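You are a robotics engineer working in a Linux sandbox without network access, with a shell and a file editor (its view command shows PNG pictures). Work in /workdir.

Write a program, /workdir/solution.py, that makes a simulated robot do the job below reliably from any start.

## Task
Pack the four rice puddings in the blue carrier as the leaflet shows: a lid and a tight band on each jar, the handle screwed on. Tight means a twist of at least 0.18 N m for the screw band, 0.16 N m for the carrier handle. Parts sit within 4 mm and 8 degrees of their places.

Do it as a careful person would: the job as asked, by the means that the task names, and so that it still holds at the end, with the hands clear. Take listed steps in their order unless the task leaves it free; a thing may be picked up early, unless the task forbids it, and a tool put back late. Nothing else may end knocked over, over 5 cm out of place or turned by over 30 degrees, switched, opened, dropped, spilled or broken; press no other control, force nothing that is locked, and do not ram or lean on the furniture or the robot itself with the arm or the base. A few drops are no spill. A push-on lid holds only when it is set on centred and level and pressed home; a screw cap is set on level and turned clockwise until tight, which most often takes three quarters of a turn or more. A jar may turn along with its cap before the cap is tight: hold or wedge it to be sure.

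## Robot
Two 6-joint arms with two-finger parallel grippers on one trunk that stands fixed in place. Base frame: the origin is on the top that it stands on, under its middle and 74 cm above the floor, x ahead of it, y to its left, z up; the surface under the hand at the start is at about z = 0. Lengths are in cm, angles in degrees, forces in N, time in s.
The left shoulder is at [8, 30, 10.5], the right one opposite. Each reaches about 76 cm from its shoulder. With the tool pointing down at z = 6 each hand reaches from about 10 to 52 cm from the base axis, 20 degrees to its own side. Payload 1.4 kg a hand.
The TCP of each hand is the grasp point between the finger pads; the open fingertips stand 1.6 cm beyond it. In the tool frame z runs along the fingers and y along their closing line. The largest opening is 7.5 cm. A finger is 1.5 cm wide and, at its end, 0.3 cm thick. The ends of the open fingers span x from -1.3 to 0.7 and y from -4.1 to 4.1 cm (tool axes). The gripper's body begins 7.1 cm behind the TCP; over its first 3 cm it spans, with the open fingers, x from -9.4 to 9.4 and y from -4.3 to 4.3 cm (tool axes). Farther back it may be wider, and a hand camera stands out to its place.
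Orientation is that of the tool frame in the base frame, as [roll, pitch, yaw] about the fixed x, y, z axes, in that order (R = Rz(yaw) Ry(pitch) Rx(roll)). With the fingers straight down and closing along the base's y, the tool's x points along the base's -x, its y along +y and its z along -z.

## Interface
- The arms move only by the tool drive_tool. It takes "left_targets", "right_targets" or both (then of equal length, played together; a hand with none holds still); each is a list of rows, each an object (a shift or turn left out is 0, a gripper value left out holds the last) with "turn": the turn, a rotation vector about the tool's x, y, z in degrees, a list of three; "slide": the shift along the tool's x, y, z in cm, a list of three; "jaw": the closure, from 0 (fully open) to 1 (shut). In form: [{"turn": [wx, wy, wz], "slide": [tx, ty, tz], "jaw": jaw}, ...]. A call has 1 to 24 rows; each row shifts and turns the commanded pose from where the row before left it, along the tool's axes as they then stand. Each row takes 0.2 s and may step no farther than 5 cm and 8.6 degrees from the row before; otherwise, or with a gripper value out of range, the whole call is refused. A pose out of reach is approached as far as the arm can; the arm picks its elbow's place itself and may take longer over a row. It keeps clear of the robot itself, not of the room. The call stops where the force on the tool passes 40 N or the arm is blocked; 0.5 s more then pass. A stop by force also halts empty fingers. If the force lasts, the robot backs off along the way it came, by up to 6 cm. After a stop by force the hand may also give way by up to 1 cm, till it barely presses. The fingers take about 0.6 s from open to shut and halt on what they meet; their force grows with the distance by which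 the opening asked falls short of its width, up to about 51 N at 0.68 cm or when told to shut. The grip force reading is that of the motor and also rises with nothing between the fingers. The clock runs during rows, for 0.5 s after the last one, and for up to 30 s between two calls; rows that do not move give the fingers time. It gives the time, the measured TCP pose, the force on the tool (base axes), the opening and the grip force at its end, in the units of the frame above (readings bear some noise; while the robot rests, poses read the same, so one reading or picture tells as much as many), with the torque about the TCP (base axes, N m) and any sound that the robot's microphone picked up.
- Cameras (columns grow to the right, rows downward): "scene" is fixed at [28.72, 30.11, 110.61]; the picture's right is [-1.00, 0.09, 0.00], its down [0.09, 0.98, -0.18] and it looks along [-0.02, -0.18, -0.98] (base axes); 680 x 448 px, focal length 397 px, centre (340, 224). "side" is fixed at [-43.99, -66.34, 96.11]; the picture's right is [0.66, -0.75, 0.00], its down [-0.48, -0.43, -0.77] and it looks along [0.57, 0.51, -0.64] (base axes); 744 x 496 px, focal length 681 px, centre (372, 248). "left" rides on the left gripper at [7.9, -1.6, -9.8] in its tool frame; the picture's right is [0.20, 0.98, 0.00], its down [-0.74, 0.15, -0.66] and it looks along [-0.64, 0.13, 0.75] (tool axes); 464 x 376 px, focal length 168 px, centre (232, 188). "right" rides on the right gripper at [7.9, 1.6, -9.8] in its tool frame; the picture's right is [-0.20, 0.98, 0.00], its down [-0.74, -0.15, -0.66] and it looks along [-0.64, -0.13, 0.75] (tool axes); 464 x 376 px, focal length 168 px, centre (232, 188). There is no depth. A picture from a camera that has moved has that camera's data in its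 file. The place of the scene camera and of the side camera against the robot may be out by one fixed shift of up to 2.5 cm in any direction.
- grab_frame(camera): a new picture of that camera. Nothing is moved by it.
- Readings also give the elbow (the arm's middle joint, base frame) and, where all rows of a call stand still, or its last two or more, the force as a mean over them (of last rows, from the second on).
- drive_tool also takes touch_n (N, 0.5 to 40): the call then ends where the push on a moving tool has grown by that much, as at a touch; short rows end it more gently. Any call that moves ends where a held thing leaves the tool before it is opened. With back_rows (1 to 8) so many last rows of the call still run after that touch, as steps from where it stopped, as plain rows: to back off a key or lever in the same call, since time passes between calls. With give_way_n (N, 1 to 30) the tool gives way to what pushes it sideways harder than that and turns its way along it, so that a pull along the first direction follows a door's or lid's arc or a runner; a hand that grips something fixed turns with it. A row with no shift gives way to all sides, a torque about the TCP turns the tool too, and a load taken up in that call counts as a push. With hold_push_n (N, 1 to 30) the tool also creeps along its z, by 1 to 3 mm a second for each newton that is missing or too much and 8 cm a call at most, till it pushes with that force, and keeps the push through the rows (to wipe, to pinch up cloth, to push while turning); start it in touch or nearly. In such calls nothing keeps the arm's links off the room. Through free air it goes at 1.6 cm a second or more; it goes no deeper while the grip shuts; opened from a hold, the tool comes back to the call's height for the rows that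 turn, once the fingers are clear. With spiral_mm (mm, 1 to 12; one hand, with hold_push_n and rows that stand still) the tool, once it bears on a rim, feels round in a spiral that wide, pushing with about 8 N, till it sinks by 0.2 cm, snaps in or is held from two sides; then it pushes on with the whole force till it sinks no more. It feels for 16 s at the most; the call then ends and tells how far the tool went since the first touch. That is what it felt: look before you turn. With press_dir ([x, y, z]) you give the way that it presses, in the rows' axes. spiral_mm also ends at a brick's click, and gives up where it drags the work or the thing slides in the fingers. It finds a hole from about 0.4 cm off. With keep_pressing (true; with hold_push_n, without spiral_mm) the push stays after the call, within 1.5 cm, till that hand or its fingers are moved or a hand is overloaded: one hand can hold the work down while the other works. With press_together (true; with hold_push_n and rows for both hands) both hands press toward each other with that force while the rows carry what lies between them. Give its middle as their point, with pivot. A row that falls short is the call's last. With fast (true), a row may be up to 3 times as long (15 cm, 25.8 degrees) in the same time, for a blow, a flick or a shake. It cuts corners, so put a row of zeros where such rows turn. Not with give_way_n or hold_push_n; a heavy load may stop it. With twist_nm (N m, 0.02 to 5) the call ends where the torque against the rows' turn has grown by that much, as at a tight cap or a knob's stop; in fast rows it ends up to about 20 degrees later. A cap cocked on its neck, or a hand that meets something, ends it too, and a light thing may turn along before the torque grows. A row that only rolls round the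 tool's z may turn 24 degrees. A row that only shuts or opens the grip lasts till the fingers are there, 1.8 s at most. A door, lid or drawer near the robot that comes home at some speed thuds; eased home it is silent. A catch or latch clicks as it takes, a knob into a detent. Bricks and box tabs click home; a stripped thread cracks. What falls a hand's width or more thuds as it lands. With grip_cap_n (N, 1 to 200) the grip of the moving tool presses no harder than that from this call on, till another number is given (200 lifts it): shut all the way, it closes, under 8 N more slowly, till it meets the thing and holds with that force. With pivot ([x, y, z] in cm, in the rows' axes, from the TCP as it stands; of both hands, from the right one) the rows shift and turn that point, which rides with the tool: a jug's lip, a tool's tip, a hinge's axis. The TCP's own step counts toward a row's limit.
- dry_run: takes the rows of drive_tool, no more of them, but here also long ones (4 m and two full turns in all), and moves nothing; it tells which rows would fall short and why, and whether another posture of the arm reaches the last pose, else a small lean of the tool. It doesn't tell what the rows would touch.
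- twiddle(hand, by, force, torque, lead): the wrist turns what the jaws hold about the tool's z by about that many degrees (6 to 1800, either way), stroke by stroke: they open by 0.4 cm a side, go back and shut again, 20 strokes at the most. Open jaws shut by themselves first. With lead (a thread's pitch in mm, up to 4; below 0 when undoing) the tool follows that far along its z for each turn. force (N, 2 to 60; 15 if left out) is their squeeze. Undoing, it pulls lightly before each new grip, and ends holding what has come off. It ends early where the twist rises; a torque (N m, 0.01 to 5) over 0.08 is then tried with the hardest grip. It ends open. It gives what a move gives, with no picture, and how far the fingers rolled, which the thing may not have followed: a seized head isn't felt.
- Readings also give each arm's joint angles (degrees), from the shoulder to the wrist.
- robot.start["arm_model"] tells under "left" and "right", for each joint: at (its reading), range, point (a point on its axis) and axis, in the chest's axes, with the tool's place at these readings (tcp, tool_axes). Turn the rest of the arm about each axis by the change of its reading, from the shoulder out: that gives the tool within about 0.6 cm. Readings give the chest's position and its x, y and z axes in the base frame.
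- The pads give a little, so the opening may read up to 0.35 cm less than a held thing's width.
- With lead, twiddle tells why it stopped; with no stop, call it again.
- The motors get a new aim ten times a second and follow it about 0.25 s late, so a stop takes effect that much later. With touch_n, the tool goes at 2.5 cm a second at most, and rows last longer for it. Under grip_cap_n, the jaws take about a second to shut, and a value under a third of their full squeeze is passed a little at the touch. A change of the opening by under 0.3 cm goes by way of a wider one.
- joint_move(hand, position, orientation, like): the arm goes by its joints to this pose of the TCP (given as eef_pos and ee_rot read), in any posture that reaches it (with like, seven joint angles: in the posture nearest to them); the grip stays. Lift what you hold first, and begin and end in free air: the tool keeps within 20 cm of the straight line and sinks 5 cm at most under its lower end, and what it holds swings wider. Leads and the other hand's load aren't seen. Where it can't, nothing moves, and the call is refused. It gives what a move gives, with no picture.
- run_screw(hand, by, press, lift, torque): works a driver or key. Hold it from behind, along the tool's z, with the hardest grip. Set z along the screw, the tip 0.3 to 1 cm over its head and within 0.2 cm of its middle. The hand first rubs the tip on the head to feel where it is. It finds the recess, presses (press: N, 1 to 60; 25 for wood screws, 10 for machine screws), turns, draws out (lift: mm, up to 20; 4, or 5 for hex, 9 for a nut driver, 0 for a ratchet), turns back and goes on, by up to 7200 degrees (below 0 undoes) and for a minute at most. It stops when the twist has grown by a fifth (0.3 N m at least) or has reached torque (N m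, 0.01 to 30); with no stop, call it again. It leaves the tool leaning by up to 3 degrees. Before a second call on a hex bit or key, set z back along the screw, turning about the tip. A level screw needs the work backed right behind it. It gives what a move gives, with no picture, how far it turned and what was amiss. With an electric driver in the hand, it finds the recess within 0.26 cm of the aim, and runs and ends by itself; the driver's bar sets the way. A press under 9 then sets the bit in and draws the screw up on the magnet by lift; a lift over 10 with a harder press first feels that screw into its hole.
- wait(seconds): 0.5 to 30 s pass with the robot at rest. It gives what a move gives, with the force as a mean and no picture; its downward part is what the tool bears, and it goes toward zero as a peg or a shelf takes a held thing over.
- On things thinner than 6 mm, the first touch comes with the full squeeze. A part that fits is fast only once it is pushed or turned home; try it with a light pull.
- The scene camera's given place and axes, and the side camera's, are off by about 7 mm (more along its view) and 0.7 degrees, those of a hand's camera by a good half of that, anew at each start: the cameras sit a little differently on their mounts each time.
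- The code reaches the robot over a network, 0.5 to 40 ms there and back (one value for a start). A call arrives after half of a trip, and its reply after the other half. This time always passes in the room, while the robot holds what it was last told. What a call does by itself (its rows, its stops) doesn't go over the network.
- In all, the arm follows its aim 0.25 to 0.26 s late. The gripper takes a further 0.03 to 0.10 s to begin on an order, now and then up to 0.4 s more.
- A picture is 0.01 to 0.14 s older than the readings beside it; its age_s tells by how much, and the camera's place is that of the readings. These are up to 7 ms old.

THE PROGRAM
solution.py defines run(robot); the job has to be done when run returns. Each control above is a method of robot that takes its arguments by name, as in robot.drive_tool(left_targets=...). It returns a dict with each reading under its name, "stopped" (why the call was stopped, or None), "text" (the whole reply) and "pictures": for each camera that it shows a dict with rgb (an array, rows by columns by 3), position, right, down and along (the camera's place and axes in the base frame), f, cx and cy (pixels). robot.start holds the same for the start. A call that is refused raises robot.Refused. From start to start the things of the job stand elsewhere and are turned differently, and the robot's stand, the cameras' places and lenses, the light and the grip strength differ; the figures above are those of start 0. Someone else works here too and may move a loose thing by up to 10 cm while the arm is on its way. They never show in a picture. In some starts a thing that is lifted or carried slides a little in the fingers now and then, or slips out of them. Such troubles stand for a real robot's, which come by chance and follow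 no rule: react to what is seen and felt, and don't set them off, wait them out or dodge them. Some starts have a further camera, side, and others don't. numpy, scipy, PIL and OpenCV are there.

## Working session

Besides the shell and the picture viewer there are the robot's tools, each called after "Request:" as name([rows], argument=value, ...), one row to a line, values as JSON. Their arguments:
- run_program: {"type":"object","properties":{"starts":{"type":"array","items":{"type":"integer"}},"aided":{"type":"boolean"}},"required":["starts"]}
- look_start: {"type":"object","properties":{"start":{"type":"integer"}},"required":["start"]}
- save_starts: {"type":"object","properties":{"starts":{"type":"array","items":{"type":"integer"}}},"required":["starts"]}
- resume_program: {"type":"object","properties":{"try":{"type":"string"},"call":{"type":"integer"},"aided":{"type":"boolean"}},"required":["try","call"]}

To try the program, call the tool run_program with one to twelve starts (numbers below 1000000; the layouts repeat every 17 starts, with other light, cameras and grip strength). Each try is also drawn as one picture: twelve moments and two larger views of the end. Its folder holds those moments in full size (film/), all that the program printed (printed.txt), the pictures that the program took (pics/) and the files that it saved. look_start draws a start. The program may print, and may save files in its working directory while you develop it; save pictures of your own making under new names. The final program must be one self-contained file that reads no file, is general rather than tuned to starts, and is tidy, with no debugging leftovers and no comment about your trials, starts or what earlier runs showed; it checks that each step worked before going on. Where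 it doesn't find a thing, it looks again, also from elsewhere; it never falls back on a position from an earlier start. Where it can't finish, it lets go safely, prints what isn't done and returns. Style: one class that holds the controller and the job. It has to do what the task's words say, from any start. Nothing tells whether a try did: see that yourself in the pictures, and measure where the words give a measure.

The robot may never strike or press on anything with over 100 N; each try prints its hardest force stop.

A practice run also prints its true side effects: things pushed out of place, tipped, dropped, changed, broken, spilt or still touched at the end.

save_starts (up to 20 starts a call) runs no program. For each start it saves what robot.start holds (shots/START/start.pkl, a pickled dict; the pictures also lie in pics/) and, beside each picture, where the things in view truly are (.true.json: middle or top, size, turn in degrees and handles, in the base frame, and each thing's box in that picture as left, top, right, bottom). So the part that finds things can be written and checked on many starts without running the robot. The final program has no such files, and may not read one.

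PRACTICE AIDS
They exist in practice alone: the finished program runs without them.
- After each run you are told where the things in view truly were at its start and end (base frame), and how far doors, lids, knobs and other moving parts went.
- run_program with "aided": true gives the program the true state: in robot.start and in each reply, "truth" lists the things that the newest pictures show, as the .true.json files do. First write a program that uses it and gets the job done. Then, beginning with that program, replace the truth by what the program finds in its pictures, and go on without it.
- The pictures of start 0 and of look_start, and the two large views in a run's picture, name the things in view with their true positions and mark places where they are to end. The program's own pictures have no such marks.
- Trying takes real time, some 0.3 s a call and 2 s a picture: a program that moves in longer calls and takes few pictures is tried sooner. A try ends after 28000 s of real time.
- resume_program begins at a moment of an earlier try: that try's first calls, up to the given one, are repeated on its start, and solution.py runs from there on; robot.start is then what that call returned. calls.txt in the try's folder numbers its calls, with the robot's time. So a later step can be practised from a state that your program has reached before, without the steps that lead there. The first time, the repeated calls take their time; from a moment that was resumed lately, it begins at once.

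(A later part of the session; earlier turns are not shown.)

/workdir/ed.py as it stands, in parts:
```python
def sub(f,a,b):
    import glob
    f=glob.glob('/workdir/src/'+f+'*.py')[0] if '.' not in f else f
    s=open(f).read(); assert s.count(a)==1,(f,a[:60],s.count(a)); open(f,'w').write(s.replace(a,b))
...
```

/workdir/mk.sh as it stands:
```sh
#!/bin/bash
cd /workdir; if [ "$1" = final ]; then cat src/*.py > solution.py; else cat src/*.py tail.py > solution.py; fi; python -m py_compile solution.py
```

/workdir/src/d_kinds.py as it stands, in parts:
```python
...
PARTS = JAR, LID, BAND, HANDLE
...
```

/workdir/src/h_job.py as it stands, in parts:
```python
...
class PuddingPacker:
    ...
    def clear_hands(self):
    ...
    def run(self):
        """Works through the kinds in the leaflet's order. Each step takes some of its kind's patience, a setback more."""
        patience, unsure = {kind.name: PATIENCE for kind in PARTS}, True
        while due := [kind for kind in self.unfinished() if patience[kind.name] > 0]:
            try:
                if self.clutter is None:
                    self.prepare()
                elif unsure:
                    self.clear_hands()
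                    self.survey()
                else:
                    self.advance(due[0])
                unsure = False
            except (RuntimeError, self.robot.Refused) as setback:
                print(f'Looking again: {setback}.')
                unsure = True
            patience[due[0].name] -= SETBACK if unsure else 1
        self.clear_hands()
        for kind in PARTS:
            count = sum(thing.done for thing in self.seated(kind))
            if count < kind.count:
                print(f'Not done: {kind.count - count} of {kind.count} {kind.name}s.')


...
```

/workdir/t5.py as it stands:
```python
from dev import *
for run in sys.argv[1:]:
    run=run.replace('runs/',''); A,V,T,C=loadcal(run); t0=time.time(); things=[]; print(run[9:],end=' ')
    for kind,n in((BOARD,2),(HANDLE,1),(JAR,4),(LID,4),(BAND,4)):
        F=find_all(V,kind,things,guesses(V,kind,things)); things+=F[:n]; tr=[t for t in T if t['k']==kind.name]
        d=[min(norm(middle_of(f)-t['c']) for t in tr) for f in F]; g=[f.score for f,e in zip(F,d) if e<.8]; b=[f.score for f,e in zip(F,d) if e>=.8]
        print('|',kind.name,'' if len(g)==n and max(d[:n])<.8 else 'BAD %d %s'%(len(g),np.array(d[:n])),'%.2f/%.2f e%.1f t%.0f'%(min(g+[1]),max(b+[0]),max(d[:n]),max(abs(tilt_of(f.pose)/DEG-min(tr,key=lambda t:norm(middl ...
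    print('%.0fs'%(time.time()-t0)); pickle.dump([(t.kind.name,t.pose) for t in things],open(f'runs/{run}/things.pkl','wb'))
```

```bash
cd /workdir && cat tail.py; cat sm.py; cat ed.py
```

```text
# ================= dev only
import pickle, time, traceback
np.set_printoptions(precision=2, suppress=True, linewidth=250)
NAMES = {'jar': 'pudding jar', 'lid': 'pudding jar lid', 'band': 'screw band', 'handle': 'carrier handle', 'carrier': 'jar carrier'}
DROPS = ['jar', 'lid', 'band', 'handle']; SEED = 0
class Spy:
    def __init__(s, robot, job): s.robot = robot; s.start = robot.start; s.Refused = robot.Refused; s.job = job; s.n = 0; s.r = robot.start; s.truth = None; s.calls = []
    def __getattr__(s, name):
        def f(**k):
            drop = name == 'drive_tool' and s.job.dropping
            if drop:
                arm = s.job.dropping; s.job.dropping = None; rows = k[arm.name + '_targets']; at = int(s.job.chance.uniform(.15, .9) * (len(rows) - 1))
                rows = [dict(row) for row in rows[:at + 3]][:20]; rows[min(at, len(rows) - 1)]['jaw'] = max(0, 1 - (arm.gap + .7) / 7.5)
                k = {arm.name + '_targets': rows + [{'slide': [0, 0, 0]}] * 2 + [{'jaw': 1}]}
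            r = getattr(s.robot, name)(**k); s.n += 1
            if drop: r['stopped'] = 'injected'; s.job.log('DROP at row', at, place(arm.tool))
            if name == 'grab_frame': s.truth = r.get('truth')
            elif name == 'dry_run': s.dry = r['text']
            else:
                s.r = r; s.calls.append((k, {a: b for a, b in r.items() if a not in ('pictures', 'truth', 'text')}))
                extra = [l for l in r['text'].split('\n') if not l.startswith(('t:', 'left_', 'right_', 'chest')) and 'joints allow' not in l and 'stops so far' not in l and 'mean' not in l]
                if extra and 'torque grew' not in extra[0]: s.job.log('   !', str(extra)[:90])
            return r
        return f
class Dev(PuddingPacker):
    def __init__(s, robot):
        s.out = open('log.txt', 'w'); s.saved = []; s.G = None; s.moves = []
        s.dropping = None; s.chance = np.random.default_rng(SEED + int(1000 * sum(robot.start['left_eef_pos']))); s.picks = {}
        s.drops = {(name, int(s.chance.integers(1, 1 + (1 if name == 'handle' else 4)))) for name in DROPS}
        super().__init__(Spy(robot, s))
    def swing(s, *routes, **k):
        arm = routes[0][0]
        if arm.hold and (key := (arm.hold.thing.kind.name, s.picks.get(arm.hold.thing.kind.name))) in s.drops: s.drops.remove(key); s.dropping = arm
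        return super().swing(*routes, **k)
    def log(s, *a): print('%4.0f #%d' % (s.robot.r['t'], s.robot.n), *a, file=s.out, flush=True)
    def tr(s, kind, pose):
        "truth minus belief, both relative to the carrier"
        T = s.robot.truth
        if not T: return ''
        tc = [t for t in T if t['name'] == 'jar carrier']
        if tc and (s.G is None or norm(place(pose)[:2] - place(s.carrier.pose)[:2]) < 9):
            tc = tc[0]; C = s.carrier.pose
            G = shift(place(C)) @ about(Z, ((yaw_of(C) / DEG - tc['yaw'] + 45) % 90 - 45) * DEG) @ shift([-tc['centre'][0], -tc['centre'][1], 0])
            if s.G is None: s.G = G
        else: G = s.G
        L = [t for t in T if t['name'] == NAMES[kind.name]]
        if G is None or not L: return 'truth?'
        m = place(pose @ along(Z, kind.height / 2)); t = min(L, key=lambda t: norm(carry(G, np.array([t['centre']]))[0] - m))
        return 'TRUE d%s z%.1f tilt %s yaw %s' % (carry(G, np.array([t['centre']]))[0] - m, t['centre'][2], t['tilt'], t['yaw'])
    def drive(s, paths, **k):
        pre = [(a.aim, a.joints) for a, _ in paths]; r = super().drive(paths, **k)
        for (a, p), b in zip(paths, pre): s.moves.append(dict(arm=a.name, aim0=b[0], q0=b[1], path=solve_joints(p[np.linspace(0, len(p) - 1, 30).astype(int)]), q=a.joints, k=k, r=r, n=s.robot.n, gap=a.gap, by=traceback.extract_stack()[-3].name))
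        return r
    def look(s, arm):
        v = super().look(arm); v.truth = s.robot.truth; d = dict(vars(v), arm=arm.name, open=None, truth=s.robot.truth, n=s.robot.n, by=traceback.extract_stack()[-2].name, things=[(t.kind.name, t.pose, t.seat) for t in s.things])
        with open('views.pkl', 'ab') as f: pickle.dump(d, f)
        return v
    def take_stock(s, views):
        t0 = time.process_time(); super().take_stock(views)
        pickle.dump([dict(errors=a.errors, mount=a.mount, white=a.white) for a in s.arms], open('cal.pkl', 'wb')); np.save('clutter.npy', s.clutter)
        s.log('STOCK', ' '.join('%s(%.0f,%.0f t%.0f %.2f)' % (t.kind.name[:2], *place(t.pose)[:2], tilt_of(t.pose) / DEG, t.score) for t in s.things[1:] if t.seat is None), 'cpu %.0f' % (time.process_time() - t0), [sum(v.arm is a and getattr(v, 'miss', 9) < 6 for v in views) for a in s.arms])
        T = {(t['name'], tuple(np.round(t['centre']))): t for v in views for t in v.truth or []}
        if s.G is not None:
            for t in T.values():
                k = [k for k in PARTS if NAMES[k.name] == t['name']]; p = carry(s.G, np.array([t['centre']]))[0]
                if k and not any(o.kind is k[0] and norm(middle_of(o) - p) < .8 and abs(tilt_of(o.pose) / DEG - t['tilt']) < 10 for o in s.things): s.log('   UNFOUND', k[0].name, p, 'tilt', t['tilt'], 'yaw', t['yaw'])
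    def locate_carrier(s, views):
        old = s.carrier.pose; f = super().locate_carrier(views); d = step_of(inv(old) @ f.pose)
        s.log('  carrier %.2f n%d' % (f.score, f.count), place(f.pose) - place(old), '%.1f' % (d[5] / DEG), [(t['centre'], t['yaw']) for t in s.robot.truth or [] if t['name'] == 'jar carrier']); return f
    def sights(s, views, thing): s.seen = thing; return super().sights(views, thing)
    def measured(s, f): thing = s.seen; s.seen = None; s.log('  measure', thing.kind.name, '%.2f n%d' % (f.score, f.count), place(f.pose) - place(thing.pose), 'tilt %.1f' % (tilt_of(f.pose) / DEG), s.tr(thing.kind, f.pose))
    seen = None
    def measure_hold(s, view, hold):
        f = super().measure_hold(view, hold); d = step_of(hold.grip.pose @ hold.pose)
        s.log('  hold %.2f n%d' % (f.score, f.count), d[:3], (d[3:] / DEG).round(1), 'gap', view.gap, 'tilt %.1f' % (tilt_of(f.pose) / DEG), s.tr(hold.thing.kind, f.pose)); return f
    def pick(s, move):
        s.log('PICK', move.thing.kind.name, move.arm.name, 'lean', move.grip.lean, 'cost %.1f' % move.cost, place(move.thing.pose), 't%.0f' % (tilt_of(move.thing.pose) / DEG), 'seat', move.goal.seat, place(move.goal.pose), 't%.0f' % (tilt_of(move.goal.pose) / DEG), (motor_joints(move.arm, move.thing.pose @ about(Z, move.yaw) @ move.grip.pose) / DEG).round()); return super().pick(move)
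    def take_hold(s, arm, thing, grip, tool):
        try: return super().take_hold(arm, thing, grip, tool)
        finally: s.picks[thing.kind.name] = s.picks.get(thing.kind.name, 0) + (thing.seat is None); s.log('  grip', arm.gap, s.robot.r[arm.name + '_finger_force'], place(arm.tool) - place(tool))
    def glide(s, arm, tool, **k):
        r = super().glide(arm, tool, **k)
        if s.goal is not None: s.log('    low cmd %.2f' % (tool[2, 3] - s.goal[2, 3]), place(arm.tool) - place(s.goal), 'F', s.robot.r[arm.name + '_contact_force'])
        return r
    def follow(s, arm, tools, **k):
        r = super().follow(arm, tools, **k)
        if s.goal is not None: s.log('    stir', place(arm.tool) - place(s.goal), 'F', s.robot.r[arm.name + '_contact_force'])
        return r
    goal = None
    def lower(s, arm, tool, *a, **k):
        s.goal = tool
        try: r = super().lower(arm, tool, *a, **k); s.log('  lower', r); return r
        finally: s.goal = None
    def stroke(s, arm, thing, *a):
        r = super().stroke(arm, thing, *a); s.log('  stroke', arm.name, r[0] and r[0][:12], '%.0f total %.0f' % (r[1] / DEG, (thing.kind.travel - thing.height) / thing.kind.pitch * 360), 'z %.2f' % arm.tool[2, 3], 'M', s.robot.r[arm.name + '_wrist_torque'], 'F', s.robot.r[arm.name + '_contact_force'], arm.gap); return r
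    def can_swing(s, arm, p):
        r = super().can_swing(arm, p)
        if not r: s.log('   dry', s.robot.dry[27:110])
        return r
    def check_seat(s, views, thing):
        r = super().check_seat(views, thing)
        if not r: s.log('  NOT SEATED', thing.kind.name, thing.seat)
        return r
    def advance(s, kind):
        try: super().advance(kind)
        except Exception as e: s.log('SETBACK', repr(e)); raise
def run(robot):
    t = time.time(); job = Dev(robot)
    def spied(g):
        def f(*a):
            r = g(*a)
            if job.seen: job.measured(r)
            return r
        return f
    globals().update(refit=spied(refit), fit_seated=spied(fit_seated))
    try: job.run()
    finally:
        pickle.dump((job.robot.calls, job.moves), open('calls.pkl', 'wb')); print('real %.0f cpu %.0f' % (time.time() - t, time.process_time()))
import sys,re
for run in sys.argv[1:]:
    print('==',run); last=set()
    for l in open(f'runs/{run}/log.txt'):
        l=re.sub(r' +',' ',l.strip())
        if 'stops so far' in l: continue
        if 'STOCK' in l:
            l=' '.join(l.split()[:3])+' '+' '.join(m for m in re.findall(r'[a-z][a-z]\(.*?\)',l) if int(re.search(r't(\d+)',m[2:]).group(1))>29 or float(m.split()[-1][:-1])<.62)+' '+l[l.index('cpu'):].split('[')[0]
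        elif 'PICK' in l:
            if 'seat None' not in l and int(re.search(r'\] t(\d+)',l).group(1))<30: continue
            l=l[:l.rindex('[')]
        elif not re.search('DROP|UNFOUND|SETBACK|NOT SEATED| ! ',l) or 'slipped' in l: continue
        key=re.sub(r'[\d.]+','',l.split(' ',2)[2]) if 'UNFOUND' in l or 'within reach' in l else None
        if key in last: continue
        if key: last.add(key)
        if 'DROP' in l: last=set()
        if 'STOCK cpu' in l.replace('  ',' '): continue
        print(l.replace('RuntimeError','')[:150])
def sub(f,a,b):
    import glob
    f=glob.glob('/workdir/src/'+f+'*.py')[0] if '.' not in f else f
    s=open(f).read(); assert s.count(a)==1,(f,a[:60],s.count(a)); open(f,'w').write(s.replace(a,b))
def fun(f,name,text):
    "replace a whole def (module level or method)"
    import glob,re
    f=glob.glob('/workdir/src/'+f+'*.py')[0]; s=open(f).read()
    m=re.search(r'^( *)def '+name+r'\(.*\n(?:\1 +.*\n|\n(?=\n*\1 +\S))*',s,re.M); assert m,name
    open(f,'w').write(s[:m.start()]+text.strip('\n')+'\n'*bool(text)+s[m.end():])
```

```bash
cd /workdir && (time python t5.py runs/009_start* 2>&1 | tail -20) ; (time python t6.py runs/009_start* 2>&1 | tail -30)
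```

```text
0 | board  0.69/0.00 e0.5 t0 | handle  0.64/0.00 e0.5 t1 | jar  0.70/0.00 e0.3 t0 | lid  0.79/0.00 e0.4 t0 | band  0.76/0.00 e0.4 t0 15s
1 | board  0.77/0.00 e0.5 t0 | handle  0.85/0.00 e0.1 t0 | jar  0.68/0.00 e0.1 t2 | lid  0.82/0.00 e0.4 t5 | band  0.76/0.00 e0.3 t1 17s
10 | board  0.75/0.00 e0.6 t0 | handle  0.78/0.00 e0.2 t0 | jar  0.66/0.00 e0.4 t0 | lid  0.74/0.00 e0.2 t1 | band  0.79/0.00 e0.2 t0 16s
11 | board  0.73/0.00 e0.5 t0 | handle  0.70/0.00 e0.4 t0 | jar  0.66/0.00 e0.3 t1 | lid  0.73/0.00 e0.3 t0 | band  0.77/0.00 e0.1 t0 15s
2 | board  0.81/0.00 e0.6 t0 | handle  0.80/0.00 e0.4 t0 | jar  0.64/0.00 e0.3 t1 | lid  0.77/0.00 e0.5 t0 | band  0.75/0.00 e0.6 t1 15s
3 | board  0.68/0.00 e0.6 t0 | handle BAD 2 [0.17] 0.70/0.00 e0.2 t1 | jar  0.72/0.00 e0.1 t0 | lid  0.75/0.00 e0.4 t1 | band  0.76/0.00 e0.4 t0 15s
4 | board  0.80/0.00 e0.6 t0 | handle  0.81/0.00 e0.1 t0 | jar  0.66/0.00 e0.1 t0 | lid  0.83/0.00 e0.4 t2 | band  0.73/0.00 e0.2 t0 14s
5 | board  0.78/0.00 e0.6 t0 | handle  0.86/0.00 e0.1 t0 | jar  0.64/0.00 e0.2 t1 | lid  0.75/0.00 e0.4 t0 | band  0.76/0.00 e0.2 t0 13s
6 | board  0.76/0.00 e0.5 t0 | handle  0.79/0.00 e0.1 t0 | jar  0.65/0.00 e0.3 t0 | lid  0.79/0.00 e0.3 t2 | band  0.78/0.00 e0.2 t1 16s
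7 | board  0.77/0.00 e0.6 t0 | handle  0.82/0.00 e0.1 t0 | jar  0.74/0.00 e0.3 t0 | lid  0.79/0.00 e0.2 t3 | band  0.76/0.00 e0.1 t1 15s
8 | board  0.79/0.00 e0.6 t0 | handle BAD 2 [0.25] 0.58/0.00 e0.2 t0 | jar  0.65/0.00 e0.2 t0 | lid  0.85/0.00 e0.2 t1 | band  0.76/0.00 e0.1 t1 16s
9 | board  0.65/0.00 e0.6 t0 | handle  0.80/0.00 e0.1 t0 | jar  0.71/0.00 e0.1 t0 | lid  0.76/0.00 e0.1 t0 | band  0.77/0.00 e0.2 t0 15s
0 |l20:2h17 l20:2h16 l20:3h10 l20:3h16 |l18:0 r18:0 l18:0 r26:0 |r26:0 r26:0 l26:1 l34:1 |r85:15R[ 30. -22.] t89 r48:3 12s
1 |l28:1h12 l20:1h14 l36:2h16 l20:4h13 |l18:0 r18:0 l18:0 r34:1 |r26:0 r34:1 r34:1 r34:3 |l24:0 6s
10 |r28:0h10 l20:1h13 l20:1h11 l20:2h11 |r18:0 r26:0 r26:0 l34:1 |r18:0 r26:0 l26:1 r34:1 |r32:0 6s
11 |r20:1h10 l28:1h13 l20:1h10 l10:2h16 |r18:0 r26:0 r26:0 r34:0 |r18:0 r18:0 r26:0 l34:1 |r100:14R[ 31. -28.] t89 r48:3 12s
2 |l20:1h10 l20:1h11 l20:2h11 l20:2h10 |l18:0 r26:0 l26:0 l34:2 |r26:0 l26:0 r34:2 r26:5R[16. -6.] t0 l26:0 |l32:0 7s
3 |l28:1h10 r28:1h10 l20:1h10 l20:2h16 |r18:0 l18:0 r26:0 r34:1 |r18:0 r18:0 r26:0 r34:1 |l-65:7R[16.  6.] t0 l24:0 8s
4 |l20:1h10 l20:2h11 l10:2h11 l20:3h11 |l18:0 r34:1 r34:5 r18:4R[ 16. -18.] t0 l26:0 |l18:0 l26:0 r34:1 l34:1 |l24:0 7s
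5 |l20:1h11 l20:1h12 l20:2h12 l-40:10h12 |l18:0 l18:0 l34:1 r34:2 |l26:0 l26:1 l34:1 r34:2 |l24:0 7s
6 |l28:0h12 r28:1h10 l20:1h11 l28:2h16 |l18:0 r18:0 r18:0 r34:1 |r18:0 r18:0 r26:0 r26:0 |r24:0 7s
7 |l20:1h10 l20:2h10 l20:2h16 l20:4h10 |l18:0 r34:1 l34:2 l34:3 |l18:0 l26:0 l26:0 l34:1 |l32:1 7s
8 |l20:3h17 l20:3h10 l20:3h16 l-50:16R[22. 45.] t0h12 l20:4h13 |r18:0 r26:0 l18:0 r34:0 |r18:0 r26:0 l18:1 r34:1 |r100:16R[ 22. -18.] t89 r48:4 15s
9 |l20:1h10 l20:1h14 l20:1h16 l20:3h11 |r18:0 l18:0 l18:0 r26:0 |r18:0 r26:0 r26:1 l34:1 |r32:1 7s
real	3m2.160s
user	3m0.548s
sys	0m0.715s

real	1m47.062s
user	1m46.479s
sys	0m0.215s
```

```bash
cd /workdir && cat t5.py && cat src/f_find.py
```

```text
from dev import *
for run in sys.argv[1:]:
    run=run.replace('runs/',''); A,V,T,C=loadcal(run); t0=time.time(); things=[]; print(run[9:],end=' ')
    for kind,n in((BOARD,2),(HANDLE,1),(JAR,4),(LID,4),(BAND,4)):
        F=find_all(V,kind,things,guesses(V,kind,things)); things+=F[:n]; tr=[t for t in T if t['k']==kind.name]
        d=[min(norm(middle_of(f)-t['c']) for t in tr) for f in F]; g=[f.score for f,e in zip(F,d) if e<.8]; b=[f.score for f,e in zip(F,d) if e>=.8]
        print('|',kind.name,'' if len(g)==n and max(d[:n])<.8 else 'BAD %d %s'%(len(g),np.array(d[:n])),'%.2f/%.2f e%.1f t%.0f'%(min(g+[1]),max(b+[0]),max(d[:n]),max(abs(tilt_of(f.pose)/DEG-min(tr,key=lambda t:norm(middle_of(f)-t['c']))['tilt']) for f in F[:n])),end=' ')
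    print('%.0fs'%(time.time()-t0)); pickle.dump([(t.kind.name,t.pose) for t in things],open(f'runs/{run}/things.pkl','wb'))


# ---------------------------------------------------------------------------- finding the things

TABLE_LOW, TABLE_HIGH, CELL = (4, -68), (64, 72), .3
CLUTTER_CELL = 1.5
ROBOT_FEET = np.array([(6, 30), (6, -30), (0, 0)])


def table_votes(views, height, measure, steepness=1):
    """The mean over all views of what they show on a level plane; steep views may count more."""
    points = plane(TABLE_LOW, TABLE_HIGH, CELL, height).astype(np.float32)
    total, weights = 0, .3 ** steepness
    for view in views:
        rays, pixels = place(view.eye).astype(np.float32) - points, project(view, points)
        weight = sample(view.open, pixels) * (25 * rays[..., 2] / np.einsum('ijk,ijk->ij', rays, rays)) ** steepness
        total, weights = total + weight * measure(view, sample(view.image, pixels)), weights + weight
    return total / weights


def tone_votes(views, height, tone):
    return table_votes(views, height, lambda view, colours: tone(*tint(colours, view.arm.white)))


def edge_directions(view, colours):
    """Edges as complex numbers of twice their angle, so that dark-to-light and light-to-dark agree."""
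    shade = np.log(colours + 20)
    doubled = ((cv2.Sobel(shade, -1, 0, 1) + 1j * cv2.Sobel(shade, -1, 1, 0)) ** 2).sum(2)
    return doubled / (abs(doubled) + .5)


def ring_votes(views, height, radii):
    edges = table_votes(views, height, edge_directions, steepness=3)
    around = plane((-3.3, -3.3), (3.4, 3.4), CELL, 0) @ [1, 1j, 0]
    stencil = np.exp(2j * np.angle(around)) * sum(np.exp(-.5 * ((abs(around) - r) / .2) ** 2) for r in radii)
    return (cv2.filter2D(edges.real, -1, stencil.real) + cv2.filter2D(edges.imag, -1, stencil.imag)) / abs(stencil).sum()


def blobs(votes, radius):
    near, far = (cv2.GaussianBlur(votes, (0, 0), share * radius / CELL) for share in (.4, 1.6))
    return near - far


def peaks(votes, count, apart=3.0):
    points = plane(TABLE_LOW, TABLE_HIGH, CELL, 0)
    highest = votes == cv2.dilate(votes, np.ones((2 * int(apart / CELL) + 1,) * 2))
    return points[highest][np.argsort(-votes[highest])[:count]]


def board_edge(spot, things):
    """How far a spot lies outside the nearest board, and the way that leads off that board."""
    edges = [(np.inf, X)]
    for board in (thing for thing in things if thing.kind is BOARD):
        local = place(inv(board.pose) @ shift(spot))[:2]
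        side = (abs(local) - (14, 13)).argmax()
        edges.append(((abs(local) - (14, 13)).max(), np.sign(local[side]) * board.pose[:3, side]))
    return min(edges, key=lambda edge: edge[0])


def rests(kind, spot, things):
    """The ways in which a thing may stand with its middle over a spot: on the table, a board or its edge."""
    outside, way = board_edge(spot, things)
    poses = [shift(spot)] * int(outside > .5) + [shift(spot + Z)] * int(outside < 2)
    for tilt in np.array([13, 23]) * DEG if -1 < outside < 5 else ():
        poses.append(shift(spot + np.sin(tilt) * (2.4 * Z - kind.height / 2 * way)) @ about(np.cross(Z, way), tilt))
    return [pose @ about(Z, yaw * DEG) for pose in poses for yaw in ((0, 30, 60) if kind is JAR else (0,))]


def tumbled(kind, yaw, tilt, roll):
    """The pose of a thing that is so turned, with its middle over the origin and its lowest point level with it."""
    pose = about(Z, yaw * DEG) @ about(Y, tilt * DEG) @ about(Z, roll * DEG) @ along(Z, -kind.height / 2)
    return along(Z, -carry(pose, corners_of(kind))[:, 2].min()) @ pose


def carrier_edge(spot, things):
    """How far a spot lies outside the carrier, which is the first of the things."""
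    return abs(place(inv(things[0].pose) @ shift(spot))[:2]).max() - 9.5


def floor_at(spot, things):
    """The height of the table, the board or the carrier's deck at a spot."""
    return DECK if carrier_edge(spot, things) < 0 else 1.0 * (board_edge(spot, things)[0] < 0)


def fallen_guesses(views, kind, things, found):
    """Lists of poses, one list for each doubtful find and each further place to which a thing may have fallen."""
    parts = [thing for thing in things if is_part(thing)] + found
    views = [Record(**{**vars(view), 'open': sight_of(view, kind, parts).mask}) for view in views]
    heights = np.add((0, 1, DECK), {'jar': 3, 'lid': 1.2, 'band': 1.5, 'handle': 1.6}[kind.name])
    if kind is BAND:
        votes = [ring_votes(views, height, (1.6, 2.65)) for height in heights]
    else:
        votes = [blobs(tone_votes(views, height, cream_tone if kind is JAR else kind.tone), 2.8) for height in heights]
    poses = [tumbled(kind, yaw, tilt, roll) for tilt in kind.tumbles for roll in kind.rolls
             for yaw in np.linspace(0, 360, 1 + int(12 * np.sin(tilt * DEG)), endpoint=False)]
    feet = [min(carry(pose, corners_of(kind)), key=lambda corner: corner[2]) for pose in poses]
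    for spot in [middle_of(thing) * [1, 1, 0] for thing in found if thing.score < .72] + list(peaks(np.max(votes, 0), 3)):
        yield [shift(spot + floor_at(spot + foot, things) * Z) @ pose for foot, pose in zip(feet, poses)]


def guesses(views, kind, things):
    """Lists of poses, one list for each place where a thing of this kind may be."""
    if kind is BOARD:
        votes, points = tone_votes(views, 1, board_tone)[::2, ::2], plane(TABLE_LOW, TABLE_HIGH, CELL, 0)[::2, ::2]
        for _ in range(3):
            pose = best_rectangle(votes, points, (14, 13), np.arange(0, 180, 3) * DEG)[1]
            votes = votes * (abs(carry(inv(pose), points)).max(-1) > 14)
            yield [pose, pose @ about(Z, 90 * DEG)]
    elif kind is JAR:
        rims = np.max([ring_votes(views, height, (1.9, 2.2, 2.7)) for height in (5.2, 6.2)], 0)
        for spot in peaks(blobs(tone_votes(views, 3.5, cream_tone), 3) + .5 * blobs(rims, 1.5), 10):
            yield rests(kind, spot, things)
    elif kind is LID:
        for spot in peaks(blobs(tone_votes(views, 1.5, mint_tone), 2.2), 8):
            yield rests(kind, spot, things) + [shift(spot + Z) @ about(X, 3 * DEG)]
    elif kind is BAND:
        for spot in peaks(np.max([ring_votes(views, height, (1.6, 2.65)) for height in (1.6, 2.1, 2.6)], 0), 10):
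            yield rests(kind, spot, things) + [shift(spot + Z) @ about(X, 3 * DEG)]
    else:
        low, middle, high = (tone_votes(views, height, brown_tone) for height in (2, 7, 11))
        for spot in peaks(np.minimum(blobs(high, 1.8), blobs(middle, 1.8)), 3):
            yield rests(kind, spot, things)
        points, low = plane(TABLE_LOW, TABLE_HIGH, CELL, 0), low - .5 * middle
        for _ in range(4):
            pose = best_rectangle(low, points, (6, 1.3), np.arange(0, 180, 8) * DEG)[1]
            low = low * (norm(points - place(pose), axis=-1) > 4)
            yield [pose @ along(Z, 1.9) @ about(Y, way * 87 * DEG) @ along(Z, slide - 6.1)
                   for way in (1, -1) for slide in (-1.5, 0, 1.5)]


def in_front(view, spot, things):
    """The parts that are nearer to the eye than a spot."""
    eye = place(view.eye)
    return [thing for thing in things if is_part(thing)
            and 0 < (middle_of(thing) - eye) @ unit(spot - eye) < norm(spot - eye) - 1.2]


def best_views(views, spot, count=8):
    clear = [view for view in views if sees(view, spot + grid((-1.5, 1.5), (-1.5, 1.5), (0,))).all()]
    return sorted(clear, key=lambda view: norm(place(view.eye) - spot))[:count]


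def leeway(pose):
    """How far a fit may take a thing from a guess: what stands level stays so."""
    return (2, 2, .08, .3, .3, 30) if is_level(pose) else (2, 2, .5, 12, 12, 30)


def refit(sights, pose, spread):
    """Fits a thing whose pose is roughly known. A jar's turn shows only faintly, so several are tried."""
    turns = np.array([0, -15, 15, -30, 30, 45] if sights and sights[0].kind is JAR else [0]) * DEG
    return max((fit_pose(sights, turned, spread, (5, 3, 2, 1.2, 1, 1)) for turned in pose @ about(Z, turns)),
               key=lambda fit: fit.score)


def cocked(pose):
    """The poses in which a thing may have caught on the edge of its seat."""
    return pose @ along(Z, .35) @ about(Z, QUARTERS) @ about(X, 10 * DEG) @ about(Z, -QUARTERS)


def fit_seated(sights, pose):
    fits = [fit_pose(sights, guess, (.4, .4, .4, 15, 15, 3), (4, 3, 2, 1.2, 1, 1), prior=pose)
            for guess in (pose, *cocked(pose))]
    return max(fits, key=lambda fit: fit.score)


def fit_hold(view, hold, others):
    """Fits a held thing, which may have slid down in the fingers or swung between them."""
    kind, gripped, last = hold.thing.kind, view.tool @ hold.first, view.tool @ hold.pose
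    pads = view.tool @ along(Z, .8) @ about(Y, (hold.grip.lean - 180) * DEG)
    view, corners = Record(**{**vars(view), 'open': view.open.copy()}), carry(hold.first, corners_of(kind))
    before_fingers = corners[corners[:, 0] >= min(.7, corners[:, 0].max())]
    fill_hull(view.open, project(view, carry(view.tool, before_fingers)), 1, grow=1)
    view.open[[0, 1, 2, -3, -2, -1]] = view.open[:, [0, 1, 2, -3, -2, -1]] = 0
    sight = sight_of(view, kind, [other for other in in_front(view, place(last), others) if middle_of(other)[2] > last[2, 3]])
    fits = []
    for guess in [last] + [along(Z, -slide) @ pads @ about(Y, swing * DEG) @ inv(pads) @ gripped
                           for slide, swing in grid(np.arange(0, min(kind.height / 2, 2.5), .6), (0, -8, 8, -17, 17))]:
        fit = fit_pose([sight], guess, (.4, .1, .4, 1.5, 4, 4), (7, 4, 3, 2, 1.2, 1)[2 * (guess is last):], pivot=pads)
        fits.append((fit.score + .04 * alike(fit.pose, last), fit))
    return max(fits, key=lambda fit: fit[0])[1]


def find_all(views, kind, things, places):
    """The things of a kind that the views show at these places."""
    found = []
    for poses in places:
        spot = place(poses[0] @ along(Z, kind.height / 2))
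        sights = [sight_of(view, kind, in_front(view, spot, things)) for view in best_views(views, spot)]
        fits = []
        for pose in poses:
            rough = fit_pose(sights[:5], pose, leeway(pose), (7, 4, 2, 1.5))
            fits.append((rough.score, rough.pose, pose))
        fits = [fit_pose(sights, rough, leeway(pose), (3.5, 2, 1.2, 1, 1), prior=pose)
                for _, rough, pose in sorted(fits, key=lambda fit: -fit[0])[:3]]
        fit = max(fits, key=lambda f: f.score + .05 * (np.sin(tilt_of(f.pose)) < .4 * DEG))
        if kind is JAR and fit.score > .5:
            fit = refit(sights, fit.pose, leeway(fit.pose))
        if fit.score > .56 and len(fit.scores) > 1 and norm(ROBOT_FEET - place(fit.pose)[:2], axis=1).min() > 7:
            found.append(Record(kind=kind, pose=fit.pose, score=fit.score))
    return found


def clutter_distances(views, things):
    """A grid of distances to whatever else stands around the work: all that is never seen as wood or wall."""
    shape = np.ceil(np.r_[np.subtract(TABLE_HIGH, TABLE_LOW), 30] / CLUTTER_CELL).astype(int)
    points = CLUTTER_CELL * (np.moveaxis(np.indices(shape), 0, -1) + .5) + np.r_[TABLE_LOW, 0]
    seen = empty = 0
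    for view in views:
        red, blue = tint(cv2.blur(view.image, (3, 3)), view.arm.white)
        seen, empty = seen + sees(view, points), empty + sees(view, points, view.open * (blue < -.11) * (red < -.85 * blue))
    known = [carry(thing.pose, 1.4 * thing.kind.pieces[0].corners if thing.kind is not BOARD
                   else thing.kind.pieces[0].corners)[:, :2] for thing in things]
    work = np.zeros(shape[:2], np.uint8)
    fill_hull(work, ((np.vstack(known + [ROBOT_FEET * [1, 1.3]]) - TABLE_LOW) / CLUTTER_CELL - .5)[:, ::-1], 1, grow=1)
    solid = binary_opening((seen >= 3) & (empty < .08 * seen) & (work == 0)[..., None], np.ones((2, 2, 1)))
    solid[0, 0, 0] = True
    return CLUTTER_CELL * (distance_transform_edt(~solid) - .5)
```

```bash
cd /workdir
python - <<'E'
from ed import *
sub('h',"""        self.clear_hands()
        for kind in PARTS:
            count""","""        try:
            self.clear_hands()
        except (RuntimeError, self.robot.Refused) as setback:
            print(f'Not done: the hands are not clear, as {setback}.')
        for kind in PARTS:
            count""")
E
./mk.sh && df -h . | tail -1 && du -sh runs
```

```text
/dev/vda        252G  8.7G   73G  11% /
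6.6G	runs
```

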